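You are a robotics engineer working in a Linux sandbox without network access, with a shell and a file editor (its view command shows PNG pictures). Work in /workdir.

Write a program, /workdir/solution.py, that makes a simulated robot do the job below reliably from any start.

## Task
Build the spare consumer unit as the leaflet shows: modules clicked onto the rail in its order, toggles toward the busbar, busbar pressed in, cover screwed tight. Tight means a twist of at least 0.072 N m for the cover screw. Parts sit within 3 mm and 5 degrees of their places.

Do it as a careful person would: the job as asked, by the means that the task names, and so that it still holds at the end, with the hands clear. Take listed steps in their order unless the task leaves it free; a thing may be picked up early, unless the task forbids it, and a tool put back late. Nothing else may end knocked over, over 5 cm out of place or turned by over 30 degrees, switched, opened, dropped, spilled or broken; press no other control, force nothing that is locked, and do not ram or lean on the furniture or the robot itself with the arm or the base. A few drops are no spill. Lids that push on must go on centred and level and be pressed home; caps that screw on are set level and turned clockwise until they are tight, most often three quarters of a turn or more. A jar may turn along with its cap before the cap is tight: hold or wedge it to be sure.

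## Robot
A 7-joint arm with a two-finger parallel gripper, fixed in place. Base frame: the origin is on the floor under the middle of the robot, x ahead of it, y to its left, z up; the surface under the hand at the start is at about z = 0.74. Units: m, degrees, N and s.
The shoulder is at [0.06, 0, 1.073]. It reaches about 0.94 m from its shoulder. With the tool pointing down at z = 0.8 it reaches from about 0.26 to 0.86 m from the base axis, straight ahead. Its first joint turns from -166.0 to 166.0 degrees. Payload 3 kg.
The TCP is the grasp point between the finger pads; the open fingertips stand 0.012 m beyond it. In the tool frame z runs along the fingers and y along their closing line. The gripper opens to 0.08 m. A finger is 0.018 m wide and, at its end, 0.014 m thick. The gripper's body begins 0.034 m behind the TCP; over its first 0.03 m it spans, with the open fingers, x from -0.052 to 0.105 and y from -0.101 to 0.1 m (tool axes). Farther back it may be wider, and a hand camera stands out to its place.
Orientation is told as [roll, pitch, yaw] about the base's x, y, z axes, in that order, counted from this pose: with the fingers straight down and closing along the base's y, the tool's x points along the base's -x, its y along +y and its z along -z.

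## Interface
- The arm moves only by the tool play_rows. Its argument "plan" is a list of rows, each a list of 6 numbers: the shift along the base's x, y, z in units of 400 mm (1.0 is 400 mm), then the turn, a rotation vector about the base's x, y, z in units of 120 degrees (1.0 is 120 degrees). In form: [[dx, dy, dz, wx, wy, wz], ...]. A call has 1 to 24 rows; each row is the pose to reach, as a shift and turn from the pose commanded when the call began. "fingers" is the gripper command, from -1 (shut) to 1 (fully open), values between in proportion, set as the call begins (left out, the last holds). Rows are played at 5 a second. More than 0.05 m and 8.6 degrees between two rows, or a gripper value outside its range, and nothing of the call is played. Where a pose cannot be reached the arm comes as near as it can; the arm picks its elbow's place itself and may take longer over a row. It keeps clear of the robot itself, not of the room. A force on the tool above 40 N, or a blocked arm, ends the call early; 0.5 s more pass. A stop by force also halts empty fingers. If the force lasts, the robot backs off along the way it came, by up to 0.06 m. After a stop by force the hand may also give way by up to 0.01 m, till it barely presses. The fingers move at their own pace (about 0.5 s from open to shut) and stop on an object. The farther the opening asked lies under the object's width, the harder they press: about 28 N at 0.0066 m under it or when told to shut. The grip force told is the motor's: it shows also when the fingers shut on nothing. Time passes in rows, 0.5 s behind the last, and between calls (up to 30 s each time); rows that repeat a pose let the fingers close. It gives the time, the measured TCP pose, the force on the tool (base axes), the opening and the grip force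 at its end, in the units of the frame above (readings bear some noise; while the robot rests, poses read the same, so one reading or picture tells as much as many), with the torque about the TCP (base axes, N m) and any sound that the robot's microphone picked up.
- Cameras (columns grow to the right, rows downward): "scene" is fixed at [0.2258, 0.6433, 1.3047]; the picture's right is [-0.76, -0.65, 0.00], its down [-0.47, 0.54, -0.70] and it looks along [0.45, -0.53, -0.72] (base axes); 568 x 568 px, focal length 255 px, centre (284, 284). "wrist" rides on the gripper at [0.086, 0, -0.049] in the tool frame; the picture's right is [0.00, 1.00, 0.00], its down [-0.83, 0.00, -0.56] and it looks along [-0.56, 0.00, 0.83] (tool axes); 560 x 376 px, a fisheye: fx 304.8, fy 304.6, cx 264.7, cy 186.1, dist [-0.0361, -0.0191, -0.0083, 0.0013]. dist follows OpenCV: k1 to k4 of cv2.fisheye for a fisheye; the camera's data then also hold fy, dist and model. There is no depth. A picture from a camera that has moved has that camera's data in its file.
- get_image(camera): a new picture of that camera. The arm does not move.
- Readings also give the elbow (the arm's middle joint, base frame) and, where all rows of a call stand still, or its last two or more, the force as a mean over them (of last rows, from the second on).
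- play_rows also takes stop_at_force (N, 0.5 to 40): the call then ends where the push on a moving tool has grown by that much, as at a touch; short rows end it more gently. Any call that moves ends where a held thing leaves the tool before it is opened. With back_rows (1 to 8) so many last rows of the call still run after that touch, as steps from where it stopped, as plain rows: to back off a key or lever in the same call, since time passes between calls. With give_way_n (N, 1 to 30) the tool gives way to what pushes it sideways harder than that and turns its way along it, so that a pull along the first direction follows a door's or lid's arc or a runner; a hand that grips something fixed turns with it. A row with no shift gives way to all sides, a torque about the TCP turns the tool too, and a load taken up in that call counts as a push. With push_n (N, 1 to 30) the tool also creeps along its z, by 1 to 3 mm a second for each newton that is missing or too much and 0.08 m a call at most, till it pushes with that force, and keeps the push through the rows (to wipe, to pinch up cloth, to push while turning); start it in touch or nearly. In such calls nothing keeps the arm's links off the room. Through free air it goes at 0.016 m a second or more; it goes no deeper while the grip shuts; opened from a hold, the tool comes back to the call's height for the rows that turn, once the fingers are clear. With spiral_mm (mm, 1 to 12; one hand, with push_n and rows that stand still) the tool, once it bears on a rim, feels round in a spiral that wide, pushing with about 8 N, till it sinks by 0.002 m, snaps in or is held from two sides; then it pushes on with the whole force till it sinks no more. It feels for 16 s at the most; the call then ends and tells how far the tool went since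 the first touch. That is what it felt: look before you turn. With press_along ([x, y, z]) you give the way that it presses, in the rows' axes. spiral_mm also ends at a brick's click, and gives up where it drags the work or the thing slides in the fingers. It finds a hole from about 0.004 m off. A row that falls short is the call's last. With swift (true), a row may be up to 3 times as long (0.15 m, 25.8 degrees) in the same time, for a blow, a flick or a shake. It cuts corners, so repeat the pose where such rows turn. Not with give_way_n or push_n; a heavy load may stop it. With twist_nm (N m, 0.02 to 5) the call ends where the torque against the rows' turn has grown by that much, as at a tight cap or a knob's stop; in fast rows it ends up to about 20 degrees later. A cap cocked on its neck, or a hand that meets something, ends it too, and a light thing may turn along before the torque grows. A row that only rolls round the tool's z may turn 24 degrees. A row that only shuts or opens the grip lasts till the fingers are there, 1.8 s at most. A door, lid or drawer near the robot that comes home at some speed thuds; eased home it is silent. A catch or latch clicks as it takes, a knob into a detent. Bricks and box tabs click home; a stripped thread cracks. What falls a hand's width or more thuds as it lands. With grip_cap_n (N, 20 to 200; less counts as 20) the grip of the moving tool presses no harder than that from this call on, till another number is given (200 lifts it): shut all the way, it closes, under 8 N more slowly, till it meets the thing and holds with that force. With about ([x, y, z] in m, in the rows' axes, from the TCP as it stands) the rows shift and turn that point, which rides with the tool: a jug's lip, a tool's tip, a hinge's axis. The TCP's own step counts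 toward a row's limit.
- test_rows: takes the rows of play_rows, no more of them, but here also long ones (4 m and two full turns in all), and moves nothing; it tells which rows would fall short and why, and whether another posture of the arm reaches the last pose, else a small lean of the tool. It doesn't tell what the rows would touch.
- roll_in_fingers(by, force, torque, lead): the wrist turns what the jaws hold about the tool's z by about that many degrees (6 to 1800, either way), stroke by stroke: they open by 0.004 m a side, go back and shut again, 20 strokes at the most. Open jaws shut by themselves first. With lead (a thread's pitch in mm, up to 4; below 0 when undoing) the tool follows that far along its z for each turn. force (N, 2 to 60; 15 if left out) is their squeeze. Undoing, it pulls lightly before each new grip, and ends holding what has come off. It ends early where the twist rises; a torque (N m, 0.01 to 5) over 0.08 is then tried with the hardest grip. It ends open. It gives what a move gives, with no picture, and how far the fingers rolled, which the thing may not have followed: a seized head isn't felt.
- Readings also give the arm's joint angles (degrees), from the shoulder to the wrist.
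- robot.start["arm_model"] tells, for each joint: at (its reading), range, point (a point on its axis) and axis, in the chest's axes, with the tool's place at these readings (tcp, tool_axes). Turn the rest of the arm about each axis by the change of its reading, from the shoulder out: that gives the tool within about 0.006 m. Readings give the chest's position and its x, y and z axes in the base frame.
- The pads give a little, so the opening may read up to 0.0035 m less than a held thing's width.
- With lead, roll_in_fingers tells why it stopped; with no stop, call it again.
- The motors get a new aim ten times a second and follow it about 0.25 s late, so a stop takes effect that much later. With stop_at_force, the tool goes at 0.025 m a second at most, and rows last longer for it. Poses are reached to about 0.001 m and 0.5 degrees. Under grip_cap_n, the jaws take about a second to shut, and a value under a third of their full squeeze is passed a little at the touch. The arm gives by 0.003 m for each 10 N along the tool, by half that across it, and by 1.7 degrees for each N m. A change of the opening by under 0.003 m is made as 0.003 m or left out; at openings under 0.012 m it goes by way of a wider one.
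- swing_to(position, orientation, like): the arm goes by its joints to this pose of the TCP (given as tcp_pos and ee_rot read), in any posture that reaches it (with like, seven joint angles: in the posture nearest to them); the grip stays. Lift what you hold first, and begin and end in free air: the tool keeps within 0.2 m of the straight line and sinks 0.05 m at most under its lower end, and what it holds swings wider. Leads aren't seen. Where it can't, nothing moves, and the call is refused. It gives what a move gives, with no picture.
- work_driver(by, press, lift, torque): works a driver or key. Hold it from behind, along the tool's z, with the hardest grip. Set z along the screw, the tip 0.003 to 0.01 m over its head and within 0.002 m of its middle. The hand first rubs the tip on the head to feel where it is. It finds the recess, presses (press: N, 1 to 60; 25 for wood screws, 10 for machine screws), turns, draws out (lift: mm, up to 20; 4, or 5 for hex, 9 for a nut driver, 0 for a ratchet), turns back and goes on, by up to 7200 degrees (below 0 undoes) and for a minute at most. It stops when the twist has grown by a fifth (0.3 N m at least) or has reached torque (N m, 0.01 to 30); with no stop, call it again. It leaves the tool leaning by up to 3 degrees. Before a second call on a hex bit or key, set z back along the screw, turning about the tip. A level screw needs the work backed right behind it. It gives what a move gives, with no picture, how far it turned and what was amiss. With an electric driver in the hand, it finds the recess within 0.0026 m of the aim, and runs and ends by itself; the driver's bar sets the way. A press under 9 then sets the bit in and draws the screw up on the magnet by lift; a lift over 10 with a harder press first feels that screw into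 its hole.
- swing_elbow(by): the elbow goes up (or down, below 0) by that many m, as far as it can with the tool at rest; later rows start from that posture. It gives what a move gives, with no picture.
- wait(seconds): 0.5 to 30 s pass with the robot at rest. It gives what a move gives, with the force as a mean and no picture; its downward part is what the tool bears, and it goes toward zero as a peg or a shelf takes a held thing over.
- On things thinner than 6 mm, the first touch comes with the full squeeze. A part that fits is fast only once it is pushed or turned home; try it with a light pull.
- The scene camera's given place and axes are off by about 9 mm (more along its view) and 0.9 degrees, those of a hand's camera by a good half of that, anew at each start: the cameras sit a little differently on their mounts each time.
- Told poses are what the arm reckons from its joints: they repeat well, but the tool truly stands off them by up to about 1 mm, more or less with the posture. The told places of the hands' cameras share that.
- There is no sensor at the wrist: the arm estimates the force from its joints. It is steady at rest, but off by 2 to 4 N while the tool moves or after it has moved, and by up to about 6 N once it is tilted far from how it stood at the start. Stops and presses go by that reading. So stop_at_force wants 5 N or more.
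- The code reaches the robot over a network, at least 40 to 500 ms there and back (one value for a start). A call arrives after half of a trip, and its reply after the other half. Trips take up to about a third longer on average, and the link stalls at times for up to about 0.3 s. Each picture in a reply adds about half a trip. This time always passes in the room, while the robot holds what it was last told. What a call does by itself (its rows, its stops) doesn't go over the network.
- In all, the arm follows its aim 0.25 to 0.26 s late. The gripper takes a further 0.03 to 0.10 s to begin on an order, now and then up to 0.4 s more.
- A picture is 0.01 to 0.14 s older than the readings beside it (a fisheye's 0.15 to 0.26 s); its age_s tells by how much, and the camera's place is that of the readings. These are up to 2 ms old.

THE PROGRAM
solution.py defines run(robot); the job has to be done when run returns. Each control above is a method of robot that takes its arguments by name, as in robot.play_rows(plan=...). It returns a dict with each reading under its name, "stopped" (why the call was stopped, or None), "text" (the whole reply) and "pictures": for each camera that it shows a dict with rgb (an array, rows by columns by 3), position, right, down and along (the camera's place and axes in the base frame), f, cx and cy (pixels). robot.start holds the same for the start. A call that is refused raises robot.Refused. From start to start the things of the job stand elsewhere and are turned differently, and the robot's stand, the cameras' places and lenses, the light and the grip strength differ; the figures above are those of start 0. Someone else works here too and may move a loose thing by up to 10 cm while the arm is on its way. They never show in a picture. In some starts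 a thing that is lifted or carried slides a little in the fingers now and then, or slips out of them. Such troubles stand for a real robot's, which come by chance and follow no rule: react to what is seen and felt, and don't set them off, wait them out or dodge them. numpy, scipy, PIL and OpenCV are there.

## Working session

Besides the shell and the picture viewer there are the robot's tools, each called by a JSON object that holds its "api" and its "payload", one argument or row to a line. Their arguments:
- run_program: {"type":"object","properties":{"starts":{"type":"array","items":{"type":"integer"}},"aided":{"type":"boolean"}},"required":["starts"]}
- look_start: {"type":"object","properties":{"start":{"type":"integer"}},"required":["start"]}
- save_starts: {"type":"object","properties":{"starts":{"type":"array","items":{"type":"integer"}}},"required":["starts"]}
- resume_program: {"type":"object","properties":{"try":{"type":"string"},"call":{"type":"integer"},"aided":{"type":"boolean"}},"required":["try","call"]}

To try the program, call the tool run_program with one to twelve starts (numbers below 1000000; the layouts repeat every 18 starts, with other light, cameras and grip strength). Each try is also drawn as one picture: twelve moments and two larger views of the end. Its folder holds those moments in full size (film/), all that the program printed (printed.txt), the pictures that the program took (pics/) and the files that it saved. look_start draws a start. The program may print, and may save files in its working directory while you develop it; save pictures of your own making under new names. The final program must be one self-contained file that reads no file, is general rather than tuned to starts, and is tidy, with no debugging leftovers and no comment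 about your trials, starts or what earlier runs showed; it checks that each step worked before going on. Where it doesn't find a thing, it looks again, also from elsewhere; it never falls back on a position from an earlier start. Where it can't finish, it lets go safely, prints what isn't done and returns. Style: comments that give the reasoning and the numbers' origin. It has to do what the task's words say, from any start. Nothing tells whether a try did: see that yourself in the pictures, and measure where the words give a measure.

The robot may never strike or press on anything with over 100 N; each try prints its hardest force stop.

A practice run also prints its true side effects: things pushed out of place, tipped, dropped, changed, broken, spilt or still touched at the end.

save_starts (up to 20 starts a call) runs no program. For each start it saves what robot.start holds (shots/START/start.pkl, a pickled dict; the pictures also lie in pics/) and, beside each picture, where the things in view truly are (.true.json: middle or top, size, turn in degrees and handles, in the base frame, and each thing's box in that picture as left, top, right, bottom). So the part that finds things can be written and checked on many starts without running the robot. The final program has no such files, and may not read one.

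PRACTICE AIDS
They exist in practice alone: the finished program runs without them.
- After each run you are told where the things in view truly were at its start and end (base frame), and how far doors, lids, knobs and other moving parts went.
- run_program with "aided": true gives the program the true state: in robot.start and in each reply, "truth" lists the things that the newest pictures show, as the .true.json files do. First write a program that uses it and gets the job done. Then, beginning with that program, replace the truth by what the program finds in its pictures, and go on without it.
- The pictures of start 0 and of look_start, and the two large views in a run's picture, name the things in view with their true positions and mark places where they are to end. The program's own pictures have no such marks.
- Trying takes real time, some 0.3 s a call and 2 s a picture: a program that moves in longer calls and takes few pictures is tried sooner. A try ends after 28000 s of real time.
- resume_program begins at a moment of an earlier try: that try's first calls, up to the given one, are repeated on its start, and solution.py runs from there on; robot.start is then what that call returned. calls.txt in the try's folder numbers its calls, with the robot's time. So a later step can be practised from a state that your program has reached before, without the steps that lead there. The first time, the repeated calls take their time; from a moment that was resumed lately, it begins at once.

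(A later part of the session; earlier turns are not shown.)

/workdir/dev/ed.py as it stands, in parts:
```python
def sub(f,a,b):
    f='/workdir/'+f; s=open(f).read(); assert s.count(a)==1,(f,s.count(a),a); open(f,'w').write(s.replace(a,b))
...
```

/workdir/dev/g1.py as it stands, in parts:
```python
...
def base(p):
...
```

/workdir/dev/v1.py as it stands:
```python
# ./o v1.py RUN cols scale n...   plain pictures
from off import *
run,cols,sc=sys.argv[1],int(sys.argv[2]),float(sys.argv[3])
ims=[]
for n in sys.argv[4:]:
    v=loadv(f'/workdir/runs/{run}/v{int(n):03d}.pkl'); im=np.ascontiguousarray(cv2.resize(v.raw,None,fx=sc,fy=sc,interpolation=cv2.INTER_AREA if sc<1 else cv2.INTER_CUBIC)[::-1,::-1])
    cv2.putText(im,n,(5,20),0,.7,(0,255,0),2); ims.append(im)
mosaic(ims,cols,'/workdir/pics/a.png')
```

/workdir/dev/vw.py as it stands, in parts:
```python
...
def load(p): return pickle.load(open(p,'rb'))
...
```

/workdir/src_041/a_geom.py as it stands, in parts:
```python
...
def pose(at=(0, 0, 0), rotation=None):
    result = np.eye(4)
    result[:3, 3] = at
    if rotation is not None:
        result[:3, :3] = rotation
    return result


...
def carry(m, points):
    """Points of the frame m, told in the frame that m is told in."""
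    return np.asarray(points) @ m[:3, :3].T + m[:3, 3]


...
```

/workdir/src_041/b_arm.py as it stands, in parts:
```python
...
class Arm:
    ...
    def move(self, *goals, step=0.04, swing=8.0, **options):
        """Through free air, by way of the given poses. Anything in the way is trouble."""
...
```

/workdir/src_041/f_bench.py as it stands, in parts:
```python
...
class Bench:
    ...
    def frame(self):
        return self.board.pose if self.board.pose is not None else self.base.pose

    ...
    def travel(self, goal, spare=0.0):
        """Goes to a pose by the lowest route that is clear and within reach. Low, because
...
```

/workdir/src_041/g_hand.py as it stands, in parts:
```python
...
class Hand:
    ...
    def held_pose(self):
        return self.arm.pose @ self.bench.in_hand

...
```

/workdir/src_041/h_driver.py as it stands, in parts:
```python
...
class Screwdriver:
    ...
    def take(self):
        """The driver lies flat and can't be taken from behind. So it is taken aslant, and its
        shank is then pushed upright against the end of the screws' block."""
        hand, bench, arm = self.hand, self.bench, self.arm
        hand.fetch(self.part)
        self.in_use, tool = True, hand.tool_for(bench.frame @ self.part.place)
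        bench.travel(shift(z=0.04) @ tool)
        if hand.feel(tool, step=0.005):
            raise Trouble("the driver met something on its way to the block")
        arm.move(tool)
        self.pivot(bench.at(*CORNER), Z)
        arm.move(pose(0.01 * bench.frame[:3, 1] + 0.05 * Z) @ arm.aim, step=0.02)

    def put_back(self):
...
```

View /workdir/runs/044_start80/film.png

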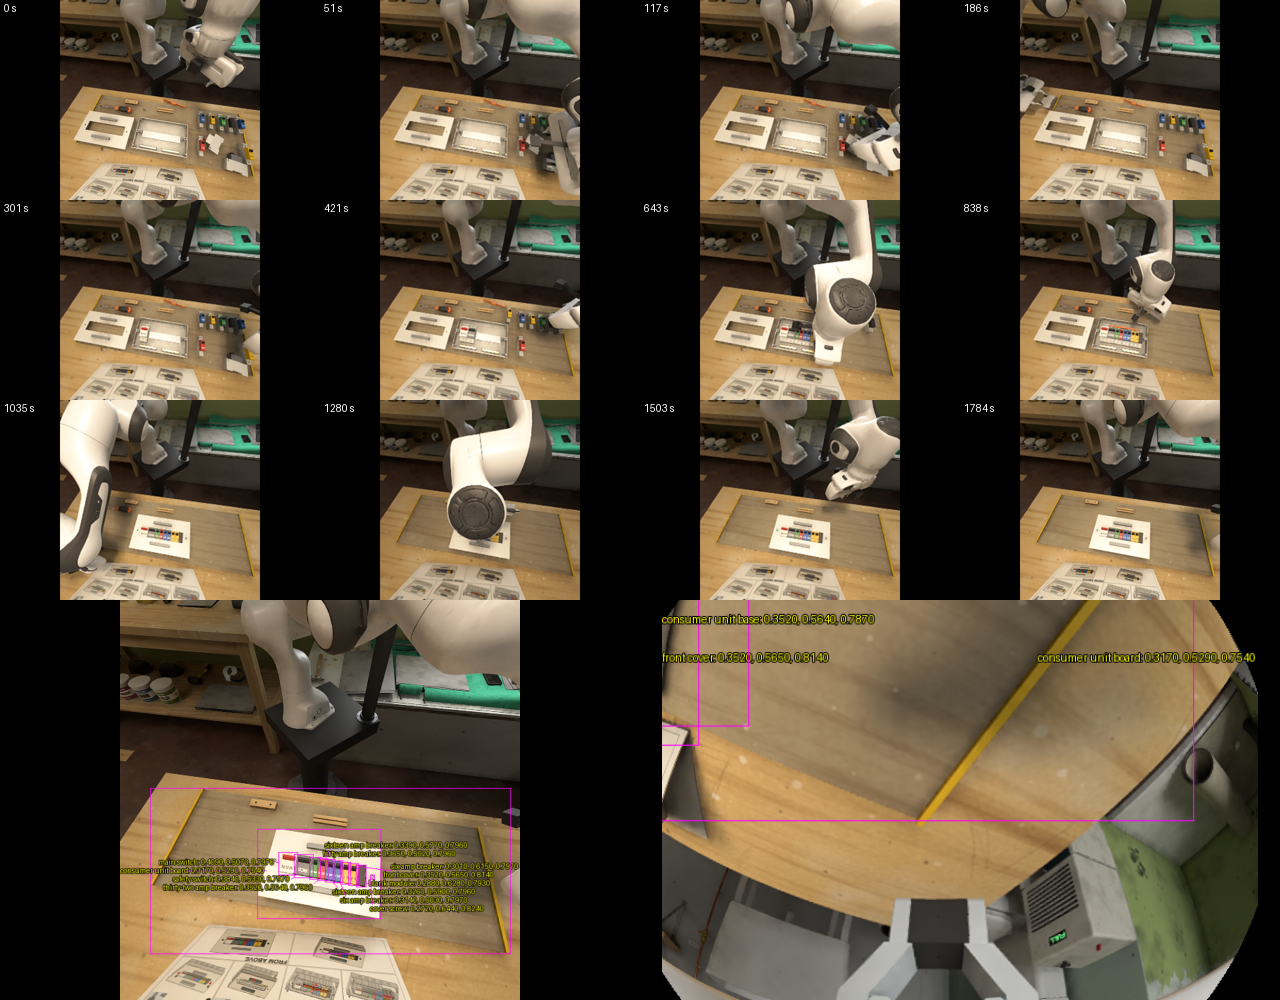

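```bash
cd /workdir; PYTHONPATH=dev python3 - <<'E'
from ed import *
sub('src/h_driver.py','''        arm.move(pose(0.01 * bench.frame[:3, 1] + 0.05 * Z) @ arm.aim, step=0.02)
''','''        arm.move(pose(0.01 * bench.frame[:3, 1] + 0.025 * Z) @ arm.aim, step=0.02)
        # The block is nearer to the bench's edge than the driver is long, and upright it would topple
        # if it slipped. So it stays low until it is at the unit's end, well inside the edge.
        with contextlib.suppress(NoWay):
            bench.travel(pose(carry(bench.base.pose, (-0.02, -0.175, 0.03)) - hand.held_pose[:3, 3]) @ arm.aim)
''')
E
grep -n "CORNER\b" src/a_geom.py; sed -n '/^COVER\b/,/^[A-Z]* = /p' src/a_geom.py | head -20; grep -n "cover" runs/044_start75/log.txt | head -20 | cut -c1-220; cat shots/3/pics/*scene*.true.json | python3 -c "
import json,sys
d=json.load(sys.stdin)
print(type(d), list(d)[:5] if isinstance(d,dict) else len(d))
for t in (d if isinstance(d,list) else d.get('things',[])):
    if 'cover' in json.dumps(t): print(t)
"
```

```text
236:CORNER = np.array([-169.8, -167.7, 6]) * MM  # between the board and the end of the screws' block
COVER = Shape(
    boxes=[(23 * s, 78.3 * s, -131.4, 131.4, 33.7, 36.7, "white") for s in BOTH]
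    + [(-23, 23, 99.5 * s, 131.4 * s, 33.7, 36.7, "white") for s in BOTH]
    + [(75.5 * s, 78.3 * s, -131.4, 131.4, 0, 33.7, "white") for s in BOTH]
    + [(-75.5, 75.5, 128.5 * s, 131.4 * s, 0, 33.7, "white") for s in BOTH]
    + [(40.3 * s, 51.7 * s, -44.5, 44.5, 36.7, 51.4, "grey") for s in BOTH],
    holes=[(0, 113 * s, 2.85, 36.7) for s in BOTH], step=3.5)

BUSBAR = Shape(
1:[68s v19] find cover 0.79 (76.3,-336.3,25.7) up[0.0, 0.0, 1.0] yaw-103.0
19:[129s v26] move cover screw (-115.1,-57.0,3.7) up[-0.0, 0.99, 0.16] yaw-71.9 (-118.4,-57.6,13.1) y-170 p2 -> (-160.0,-380.0,6.0) up[-0.0, 0.98, 0.19] yaw158.1 (-158.5,-377.4,15.5) y60 p0 w19 cost 4.5 
270:[881s v112] move cover (77.3,-335.5,25.7) up[-0.0, 0.0, 1.0] yaw77.0 (87.7,-290.7,52.5) y167 p-0 -> (0.1,0.7,61.0) up[0.0, 0.0, 1.0] yaw0.0 (46.1,0.7,87.8) y90 p-0 w11 cost 0.0 FINAL
271:[890s v113]   measure cover 2 0.62 (77.1,-335.5,25.7) up[-0.0, 0.0, 1.0] yaw77.0
282:[933s v115] DONE mount_cover cover catches 10
285:[945s v118] move cover screw (-159.9,-381.6,3.7) up[0.0, 0.99, 0.16] yaw152.4 (-153.8,-369.9,14.6) y62 p0 -> (40.0,-300.0,3.7) up[0.0, 0.99, 0.16] yaw90.0 (53.1,-300.0,14.6) y0 p-0 w8 cost 5.9 
294:[979s v123] move cover screw (39.8,-299.3,3.7) up[0.0, 0.99, 0.16] yaw90.9 (50.2,-299.1,15.9) y1 p50 -> (0.1,113.7,76.0) up[-0.0, 0.0, 1.0] yaw-45.0 (7.4,121.1,88.2) y-135 p-31 w8 cost 1.5 FINAL
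314:[1044s v127] DONE set_screw cover screw catches 10
317:[1056s v130] move cover screw (-162.9,-327.7,3.7) up[-0.0, 0.99, 0.16] yaw46.7 (-153.3,-336.6,14.6) y-43 p0 -> (40.0,-300.0,3.7) up[0.0, 0.99, 0.16] yaw90.0 (53.1,-300.0,14.6) y0 p-0 w8 cost 5.9 
326:[1094s v135] move cover screw (39.8,-298.9,3.7) up[0.0, 0.99, 0.16] yaw92.2 (50.2,-298.5,15.9) y2 p50 -> (-0.2,-112.8,76.0) up[-0.0, -0.0, 1.0] yaw-135.0 (7.2,-120.1,88.2) y135 p-31 w8 cost 1.4 FINAL
356:[1164s v139] DONE set_screw cover screw catches 10
<class 'dict'> ['time_s', 'things']
{'name': 'front cover', 'centre': [0.674, -0.136, 0.778], 'size': [0.263, 0.157, 0.052], 'yaw': 167.0, 'tilt': 0, 'foot_top_z': [0.752, 0.804], 'box': [306, 158, 386, 222]}
{'name': 'cover screw', 'centre': [0.483, 0.143, 0.756], 'size': [0.009, 0.009, 0.018], 'yaw': 19.0, 'tilt': 79, 'foot_top_z': [0.749, 0.762]}
{'name': 'cover screw', 'centre': [0.435, -0.127, 0.756], 'size': [0.009, 0.009, 0.018], 'yaw': 139.0, 'tilt': 79, 'foot_top_z': [0.749, 0.762]}
```

View /workdir/runs/044_start75/film.png

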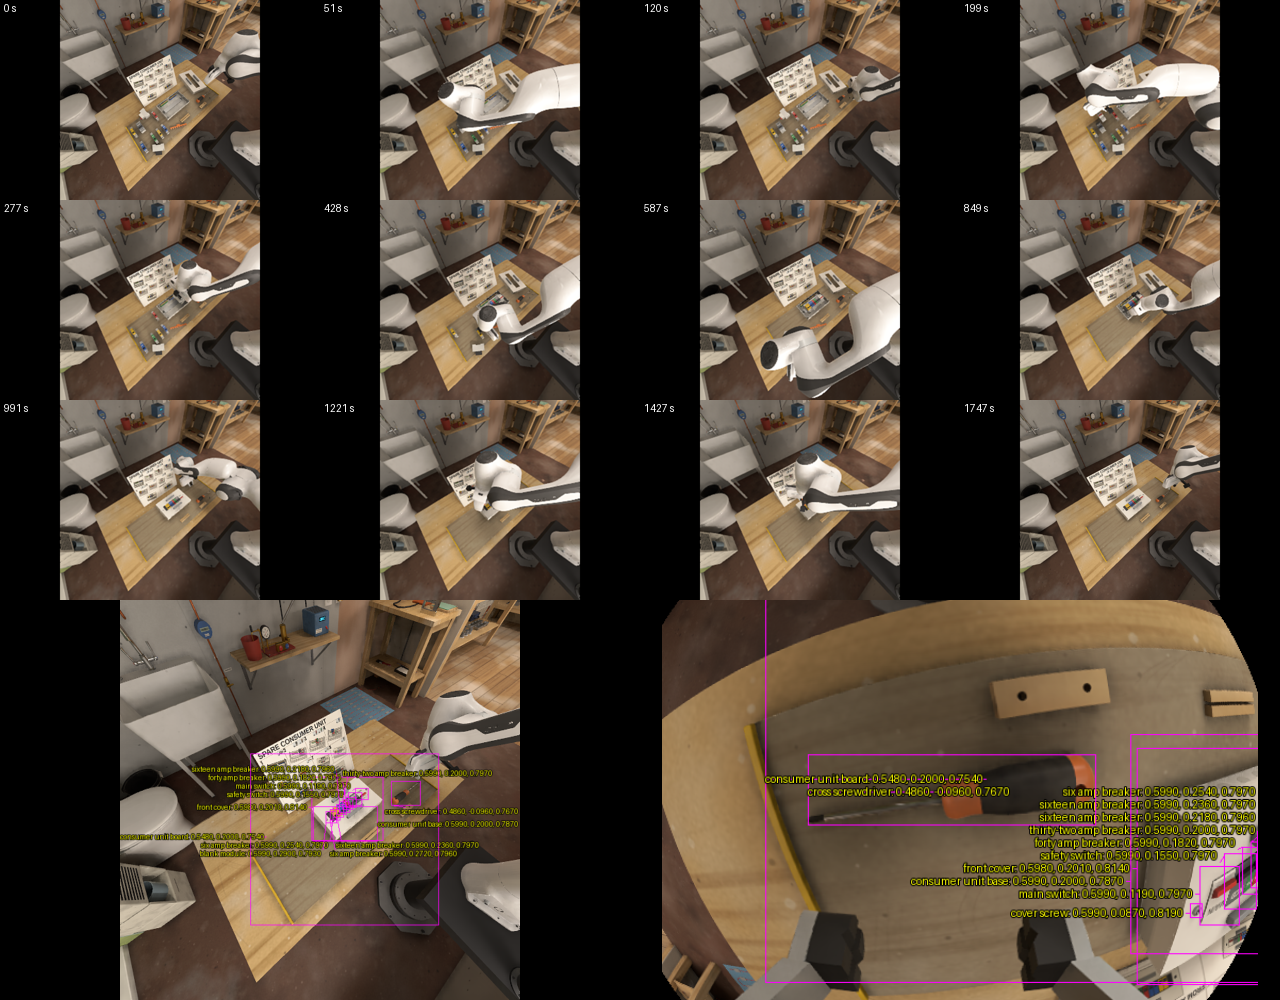

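```bash
cd /workdir; ./o v1.py 044_start75 2 1.35 9 18 112 113 19 17
```

```text
(no output)
```

View /workdir/pics/a.png

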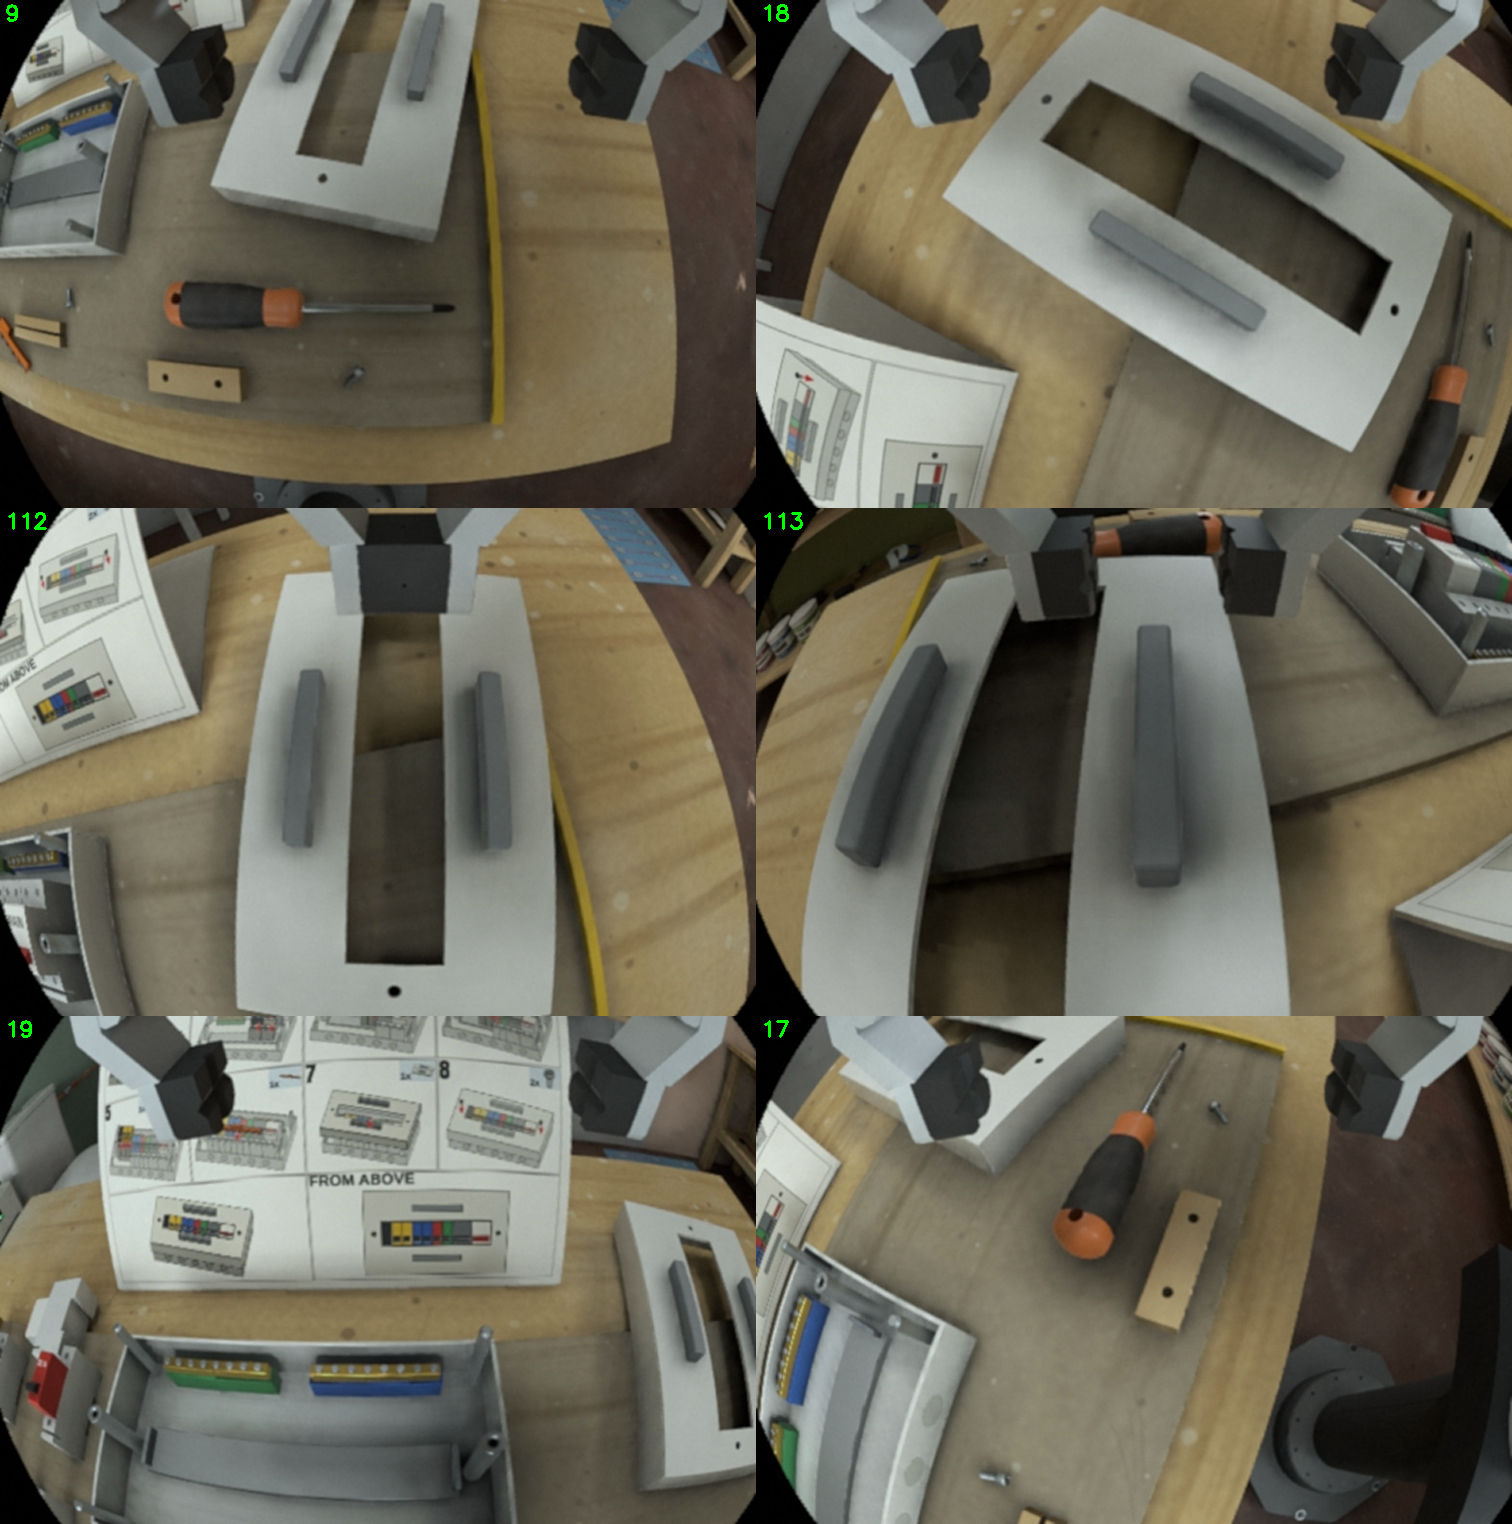

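```bash
cd /workdir; for s in 92 73 75 79 86 88; do echo "== $s"; grep -E "TROUBLE|gone|thud|crack|passed its limit" runs/044_start$s/log.txt | sed 's/; the commanded pose is now the measured one//' | awk '{k=$1; if(k!=p) print; p=k}' | cut -c1-150; done; grep -B3 -A3 "passed its limit" runs/044_start75/log.txt | cut -c1-200
```

```text
== 92
[135s v27] move TROUBLE stopped in row 3: the held thing left the tool
[242s v43] feel TROUBLE the cover screw is not in the fingers
[674s v90] gone ['busbar']
[749s v100] gone ['busbar']
[886s v115] lower_to TROUBLE the fingers met something on their way to the busbar
[910s v117] take TROUBLE the fingers missed the busbar
[937s v120] lower_to TROUBLE the fingers met something on their way to the busbar
[959s v122] lower_to TROUBLE the fingers met something on their way to the busbar
[981s v124] lower_to TROUBLE the fingers met something on their way to the busbar
[1004s v126] lower_to TROUBLE the fingers met something on their way to the busbar
[1052s v131] gone ['busbar']
[1155s v144] gone ['busbar']
== 73
[436s v52] move TROUBLE stopped in row 5: the held thing left the tool
[656s v76]     ! heard: thud / stopped in row 7: the held thing left the tool F [-1.   0.7  0.5] w 0.0 q [64.2, 35.5, 19.5, 95.2, -14.3, 51.5, -83.5]
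[1646s v130] gauge TROUBLE the driver has slid in the fingers
== 75
[162s v28]     ! stopped in row 13: the force on the tool passed its limit at 40 N (the readings are from after the stop) F [ 0.7 -1.6 -1. ] w 0.0078 
[192s v31] move TROUBLE stopped in row 5: the held thing left the tool
[520s v67]     ! heard: thud / stopped in row 11: the held thing left the tool F [ 1.7 -0.4 -1.4] w 0.0 q [-11.3, 39.7, 48.6, 106.8, -27.7, 41.2, -41.
[751s v96]     ! heard: thud / stopped in row 6: the held thing left the tool F [-1.   0.1 -0.2] w 0.0 q [34.0, 16.5, 10.9, 130.4, -7.0, 32.8, -129.8]
== 79
== 86
[738s v95] gone ['screwdriver']
== 88
[148s v27]   lowered (-115.1,-57.0,3.3) up[-0.0, 0.99, 0.16] yaw-71.9 (-118.7,-57.4,13.4) y-170 p2
[151s v27] take True w 0.0078
[158s v28] inspect [-0.  0. -0.] [0. 0. 0.]
[162s v28]     ! stopped in row 13: the force on the tool passed its limit at 40 N (the readings are from after the stop); the commanded pose is now the measured one F [ 0.7 -1.6 -1. ] w 0.0078 q [-35
[164s v28]   feel True (-156.3,-372.2,4.3) up[-0.01, 0.98, 0.19] yaw158.1 F [ 0.7 -1.1 -0.4]
[171s v29] move main switch (89.2,258.0,17.7) up[-0.0, -1.0, 0.0] yaw6.9 (87.1,275.3,27.5) y97 p-0 -> (30.0,-480.0,5.7) up[-0.0, -1.0, 0.0] yaw180.0 (30.0,-497.4,15.5) y-90 p0 w45 cost 9.9 
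[181s v30]   measure main switch 2 0.69 (88.8,257.8,17.7) up[-0.0, -1.0, 0.0] yaw6.9
```

```bash
cd /workdir; W=190 ./lg 044_start92 665 1260 "sighting|align|test|posture" | head -90
```

```text
[674s v90]   measure busbar 1 0.08 (-29.4,270.7,23.1) up[0.95, 0.26, -0.19] yaw-118.4
[674s v90] gone ['busbar']
[690s v95] find busbar 0.58 (-32.5,267.8,13.5) up[0.09, -0.02, 1.0] yaw-30.5
[697s v96] move busbar (-32.5,267.8,13.5) up[-0.09, 0.02, 1.0] yaw149.5 (-25.1,263.8,30.7) y149 p-20 -> (-35.5,9.8,54.7) yaw-0.1 (-45.4,9.8,71.0) y-0 p-25 w28 cost 0.4 FINAL
[703s v97]   measure busbar 2 0.29 (-33.2,268.3,13.1) up[-0.01, 0.0, 1.0] yaw149.5
[703s v97] take False w 0.04
[703s v97] move busbar (-32.7,268.2,13.2) up[-0.01, 0.0, -1.0] yaw-30.5 (-32.1,269.6,15.3) y60 p-0 -> (-150.0,140.0,24.5) up[-0.37, -0.25, -0.89] yaw155.7 (-151.0,139.5,26.8) y-114 p-15 w26 
[711s v97]     ! out of reach, approached as far as the arm can: row 1 F [ 0.4 -0.5 -2.2] w 0.032 q [62.1, 45.4, 20.0, 89.6, 4.0, 57.0, -119.0]
[715s v98]   measure busbar 3 0.45 (-32.7,268.2,13.4) up[-0.03, 0.0, -1.0] yaw-30.5
[719s v98]   feel False (-31.9,268.5,15.9) y60 p-0 F [ 1.1 -0.4 -0.6]
[722s v98]   lowered (-32.7,268.2,13.2) up[-0.01, 0.0, -1.0] yaw-30.5 (-32.1,269.5,15.5) y60 p-0
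[724s v98] take True w 0.0083
[732s v99] inspect [0. 0. 0.] [0. 0. 0.]
[738s v99]   feel True (-151.8,145.9,34.0) up[-0.37, -0.25, -0.89] yaw155.6 F [-0.6  0.1 -0.3]
[749s v100]   measure busbar 1 0.12 (-148.8,140.0,22.5) up[-0.37, -0.25, -0.89] yaw153.4
[749s v100] gone ['busbar']
[764s v105] find busbar 0.53 (-146.5,134.8,14.0) up[-0.01, 0.01, -1.0] yaw-35.2
[764s v105] tumbled busbar 0.52 (-146.5,134.8,14.1) up[0.01, -0.01, -1.0] yaw144.8
[786s v106] move busbar (-146.5,134.8,14.0) up[-0.01, 0.01, -1.0] yaw-35.2 (-149.2,131.2,16.2) y45 p0 -> (-80.0,300.0,37.6) up[-0.42, 0.45, -0.79] yaw-152.7 (-82.7,301.9,41.4) y-71 p30 w26 c
[793s v107]   measure busbar 2 0.43 (-146.0,135.0,13.9) up[-0.03, 0.02, -1.0] yaw-35.2
[796s v107]   feel False (-149.0,131.9,16.2) y45 p-0 F [0.5 0.2 0. ]
[799s v107]   lowered (-146.5,134.8,14.0) up[-0.01, 0.01, -1.0] yaw-35.2 (-148.8,131.7,15.5) y45 p-0
[802s v107] take True w 0.0083
[807s v108] inspect [-0.  0.  0.] [0. 0. 0.]
[812s v108]   feel True (-81.2,292.6,50.2) up[-0.42, 0.44, -0.79] yaw-152.9 F [ 1.3 -1.5  0.2]
[820s v109] move busbar (-82.9,302.1,40.0) up[-0.42, 0.44, -0.79] yaw-157.2 (-82.3,299.9,48.1) y120 p0 -> (-130.0,-480.0,21.2) up[-0.73, 0.38, -0.58] yaw15.8 (-132.3,-476.4,28.5) y0 p0 w26 c
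[828s v110]   measure busbar 2 0.19 (-84.0,305.6,38.0) up[-0.34, 0.35, -0.87] yaw-153.1
[828s v110] take False w 0.0323
[828s v110] move busbar (-79.5,312.2,13.8) up[0.04, -0.01, -1.0] yaw-152.6 (-78.5,311.0,15.9) y120 p-0 -> (50.0,200.0,23.3) up[0.41, 0.23, -0.88] yaw-26.2 (50.1,202.2,24.7) y-114 p-15 w14 co
[835s v111]   measure busbar 3 0.63 (-79.5,312.2,13.8) up[0.04, -0.01, -1.0] yaw-152.6
[839s v111]   feel False (-77.9,311.4,16.1) y120 p0 F [ 0.8 -0.3 -0.3]
[842s v111]   lowered (-79.5,312.2,13.8) up[0.04, -0.01, -1.0] yaw-152.6 (-78.5,310.8,15.9) y120 p-0
[844s v111] take True w 0.0083
[850s v112] inspect [0. 0. 0.] [0. 0. 0.]
[855s v112]   feel True (47.7,205.8,34.5) up[0.41, 0.23, -0.88] yaw-26.4 F [ 1.5 -0.7  1. ]
[867s v113] move busbar (49.4,196.0,23.1) up[0.41, 0.23, -0.88] yaw-27.5 (49.6,198.1,24.5) y60 p15 -> (-80.0,310.0,28.7) up[0.68, -0.31, -0.67] yaw100.1 (-80.2,308.1,30.5) y-156 p-15 w26 cos
[873s v114]   measure busbar 2 0.24 (48.9,195.9,25.5) up[0.26, 0.27, -0.93] yaw-29.1
[873s v114] take False w 0.0323
[873s v114] move busbar (51.8,196.0,13.7) up[0.0, -0.02, 1.0] yaw-31.0 (42.2,202.0,28.1) y149 p40 -> (-203.4,200.0,-0.6) up[-0.47, -0.0, 0.88] yaw-0.0 (-206.6,200.0,17.5) y-180 p12 w28 cost 
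[880s v115]   measure busbar 3 0.48 (51.6,196.2,13.9) up[-0.03, -0.01, 1.0] yaw-30.9
[886s v115]   feel True (42.4,201.1,32.4) y150 p38 F [0.  1.  0.7]
[886s v115] lower_to TROUBLE the fingers met something on their way to the busbar
[886s v115] take TROUBLE the fingers met something on their way to the busbar
[886s v115] mount_next TROUBLE the fingers met something on their way to the busbar
[890s v115] freed
[895s v116] move busbar (51.7,195.7,13.9) up[-0.03, -0.01, 1.0] yaw-31.5 (42.2,201.8,29.4) y149 p53 -> (-203.4,250.0,-0.6) up[-0.47, -0.0, 0.88] yaw-0.0 (-206.7,250.0,18.2) y-180 p27 w28 cos
[903s v117]   measure busbar 2 0.54 (51.4,195.8,14.6) up[-0.02, -0.01, 1.0] yaw-31.5
[906s v117]   feel False (41.9,202.1,30.0) y149 p54 F [1.  0.7 2.9]
[909s v117]   lowered (51.4,195.8,14.6) up[-0.02, -0.01, 1.0] yaw-31.5 (41.4,201.1,29.7) y148 p53
[910s v117] take TROUBLE the fingers missed the busbar
[910s v117] mount_next TROUBLE the fingers missed the busbar
[914s v117] freed
[920s v118] move busbar (51.3,195.9,14.6) up[-0.02, -0.01, 1.0] yaw-32.4 (42.1,201.9,29.3) y148 p39 -> (-203.4,200.0,-0.6) up[-0.47, -0.0, 0.88] yaw-0.0 (-206.6,200.0,17.5) y-180 p12 w28 cos
[928s v119]   measure busbar 2 0.53 (51.2,196.0,15.4) up[-0.16, 0.0, 0.99] yaw-32.3
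[928s v119] take False w 0.04
[928s v119] move busbar (51.2,196.0,15.4) up[-0.16, 0.0, 0.99] yaw-32.3 (43.5,200.9,31.5) y148 p36 -> (-203.4,200.0,-0.6) up[-0.47, -0.0, 0.88] yaw-0.0 (-206.9,200.0,17.6) y-180 p17 w28 cost
[932s v120]   measure busbar 3 0.61 (51.2,196.0,14.8) up[-0.17, 0.01, 0.99] yaw-32.2
[937s v120]   feel True (42.1,201.5,33.2) y148 p35 F [ 0.   0.3 -0.7]
[937s v120] lower_to TROUBLE the fingers met something on their way to the busbar
[937s v120] take TROUBLE the fingers met something on their way to the busbar
[937s v120] mount_next TROUBLE the fingers met something on their way to the busbar
[940s v120] freed
[946s v121] move busbar (51.3,196.2,14.8) up[-0.17, 0.01, 0.99] yaw-32.3 (43.7,200.9,31.0) y148 p35 -> (-203.4,200.0,-0.6) up[-0.47, -0.0, 0.88] yaw-0.0 (-206.9,200.0,17.6) y-180 p17 w28 cos
[954s v122]   measure busbar 2 0.56 (51.2,196.2,14.2) up[-0.2, 0.01, 0.98] yaw-32.3
[959s v122]   feel True (44.5,200.5,34.6) y148 p33 F [-0.2 -1.3  2. ]
[959s v122] lower_to TROUBLE the fingers met something on their way to the busbar
[959s v122] take TROUBLE the fingers met something on their way to the busbar
[959s v122] mount_next TROUBLE the fingers met something on their way to the busbar
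[963s v122] freed
[968s v123] move busbar (51.8,196.1,14.2) up[-0.2, 0.01, 0.98] yaw-32.2 (44.6,200.5,30.7) y148 p33 -> (-203.4,200.0,-0.6) up[-0.47, -0.0, 0.88] yaw-0.0 (-206.9,200.0,17.6) y-180 p17 w28 cost
[976s v124]   measure busbar 2 0.59 (51.5,196.3,15.3) up[-0.22, 0.01, 0.98] yaw-32.3
[981s v124]   feel True (44.7,200.6,34.9) y148 p32 F [ 0.  -0.4  0.5]
[981s v124] lower_to TROUBLE the fingers met something on their way to the busbar
[981s v124] take TROUBLE the fingers met something on their way to the busbar
[981s v124] mount_next TROUBLE the fingers met something on their way to the busbar
[985s v124] freed
[990s v125] move busbar (51.5,196.4,15.3) up[-0.22, 0.01, 0.98] yaw-32.3 (44.5,200.7,32.1) y148 p37 -> (-203.4,200.0,-0.6) up[-0.47, -0.0, 0.88] yaw-0.0 (-206.9,200.0,17.8) y-180 p22 w28 cos
[998s v126]   measure busbar 2 0.57 (51.6,196.3,14.7) up[-0.19, 0.01, 0.98] yaw-32.3
[1004s v126]   feel True (44.1,200.1,34.1) y148 p39 F [0.1 0.2 1.2]
[1004s v126] lower_to TROUBLE the fingers met something on their way to the busbar
[1004s v126] take TROUBLE the fingers met something on their way to the busbar
[1004s v126] mount_next TROUBLE the fingers met something on their way to the busbar
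[1007s v126] freed
[1013s v127] move busbar (51.8,196.3,14.7) up[-0.19, 0.01, 0.98] yaw-31.9 (44.5,200.7,31.1) y-32 p-34 -> (-203.4,300.0,-0.6) up[-0.47, -0.0, 0.88] yaw-0.0 (-206.9,300.0,17.6) y0 p-17 w28 cos
[1019s v128]   measure busbar 2 0.42 (52.2,196.2,14.2) up[-0.07, -0.0, 1.0] yaw-31.9
[1019s v128] take False w 0.04
[1019s v128] move busbar (52.3,196.3,14.0) up[0.05, -0.0, -1.0] yaw148.1 (46.9,187.1,16.1) y60 p15 -> (-80.0,310.0,39.1) up[0.42, 0.47, -0.78] yaw-174.1 (-80.3,299.7,35.6) y96 p-15 w26 cost 
[1028s v129]   measure busbar 3 0.55 (52.2,196.3,14.1) up[0.04, -0.0, -1.0] yaw147.9
[1032s v129]   feel False (46.7,187.8,15.6) y60 p15 F [ 2.  -1.2  2.2]
[1035s v129]   lowered (52.3,196.3,14.0) up[0.05, -0.0, -1.0] yaw148.1 (46.3,187.4,16.2) y60 p15
```

```bash
cd /workdir; W=230 ./lg 044_start92 1035 1260 "sighting|align|test|posture|feel|lowered" | head -30; ./o v1.py 044_start92 3 0.95 95 96 97 114 115 116 117 122 128; sed -n '/^BUSBAR = /,/^$/p' src/a_geom.py
```

```text
[1037s v129] take True w 0.0086
[1040s v130] inspect [-0. -0.  0.] [0. 0. 0.]
[1052s v131]   measure busbar 1 0.08 (-78.5,311.6,39.2) up[0.42, 0.47, -0.78] yaw-174.7
[1052s v131] gone ['busbar']
[1067s v136] find busbar 0.55 (-77.7,319.7,13.3) up[0.02, -0.0, -1.0] yaw172.2
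[1074s v137] move busbar (-77.7,319.7,13.3) up[0.02, -0.0, -1.0] yaw172.2 (-77.7,318.1,15.4) y75 p-0 -> (60.0,220.0,21.9) up[0.41, -0.21, -0.89] yaw-28.8 (59.5,221.4,24.0) y-126 p15 w14 cost 4.6 
[1082s v138]   measure busbar 2 0.47 (-77.3,320.1,13.7) up[0.03, -0.01, -1.0] yaw172.0
[1091s v138] take True w 0.0083
[1098s v139] inspect [ 0.  0. -0.] [0. 0. 0.]
[1118s v140]   measure busbar 1 0.2 (61.7,218.8,18.9) up[0.41, -0.21, -0.89] yaw-30.2
[1118s v140] move busbar (61.7,218.8,18.9) up[0.41, -0.21, -0.89] yaw-30.2 (63.0,220.3,17.5) y45 p-0 -> (-80.0,320.0,28.3) up[0.75, -0.3, -0.59] yaw54.4 (-82.2,319.3,27.5) y-156 p-15 w26 cost 6.0 
[1124s v141]   measure busbar 2 0.15 (62.1,218.0,15.9) up[0.44, -0.18, -0.88] yaw-30.1
[1124s v141] take False w 0.0323
[1124s v141] move busbar (65.1,219.9,13.8) up[-0.03, 0.02, -1.0] yaw-26.0 (61.9,213.4,24.7) y60 p0 -> (-80.0,310.0,15.6) up[-0.4, -0.01, -0.92] yaw-25.6 (-79.7,301.4,25.5) y60 p0 w18 cost 4.8 
[1132s v142]   measure busbar 3 0.45 (64.8,219.7,14.5) up[-0.02, 0.02, -1.0] yaw-26.0
[1141s v142] take True w 0.0077
[1144s v143] inspect [ 0. -0. -0.] [0. 0. 0.]
[1155s v144]   measure busbar 1 0.03 (-76.3,311.9,14.6) up[-0.4, -0.01, -0.92] yaw-29.1
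[1155s v144] gone ['busbar']
[1170s v149] find busbar 0.66 (-67.8,302.7,4.2) up[-1.0, 0.0, -0.0] yaw-119.7
[1174s v150] move busbar (-67.8,302.7,4.2) up[-1.0, 0.0, -0.0] yaw-119.7 (-80.3,309.9,15.8) y150 p45 -> (-203.4,300.0,-0.6) up[-0.47, -0.0, 0.88] yaw-0.0 (-206.9,300.0,17.6) y0 p-17 w28 cost 4.5 
[1182s v151]   measure busbar 2 0.56 (-67.8,303.2,4.2) up[-1.0, 0.0, 0.0] yaw-119.9
[1194s v152] take True w 0.0269
[1201s v153] inspect [0. 0. 0.] [0. 0. 0.]
[1212s v154] move busbar (-203.6,299.2,-0.6) up[-0.47, 0.0, 0.88] yaw0.1 (-204.7,299.2,18.4) y0 p3 -> (-35.5,9.8,54.7) yaw-0.1 (-45.4,9.8,71.0) y-0 p-25 w28 cost 0.3 FINAL
[1216s v155]   measure busbar 2 0.54 (-204.6,299.9,-0.6) up[-0.59, -0.0, 0.8] yaw-0.1
[1216s v155] take False w 0.0397
[1216s v155] move busbar (-204.6,299.9,-0.6) up[-0.59, -0.0, 0.8] yaw-0.1 (-202.8,300.0,18.3) y-0 p11 -> (-35.5,9.8,54.7) yaw-0.1 (-45.4,9.8,71.0) y-0 p-25 w28 cost 0.3 FINAL
[1219s v156]   measure busbar 3 0.5 (-204.9,299.9,0.7) up[-0.5, -0.0, 0.87] yaw-0.2
[1219s v156] take False w 0.0397
BUSBAR = Shape(
    boxes=[(-4.2, 4.2, -69.8, 69.8, 8.8, 16.8, "orange"), (-4.2, 4.2, -13.9, 13.9, 16.8, 25.8, "orange")]
    + [(-0.8, 0.8, y - 3, y + 3, 0, 8.8, "copper") for y in range(-63, 64, 18)], step=1.5)
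BUSBAR.rests = [turn(Y, 90)]
```

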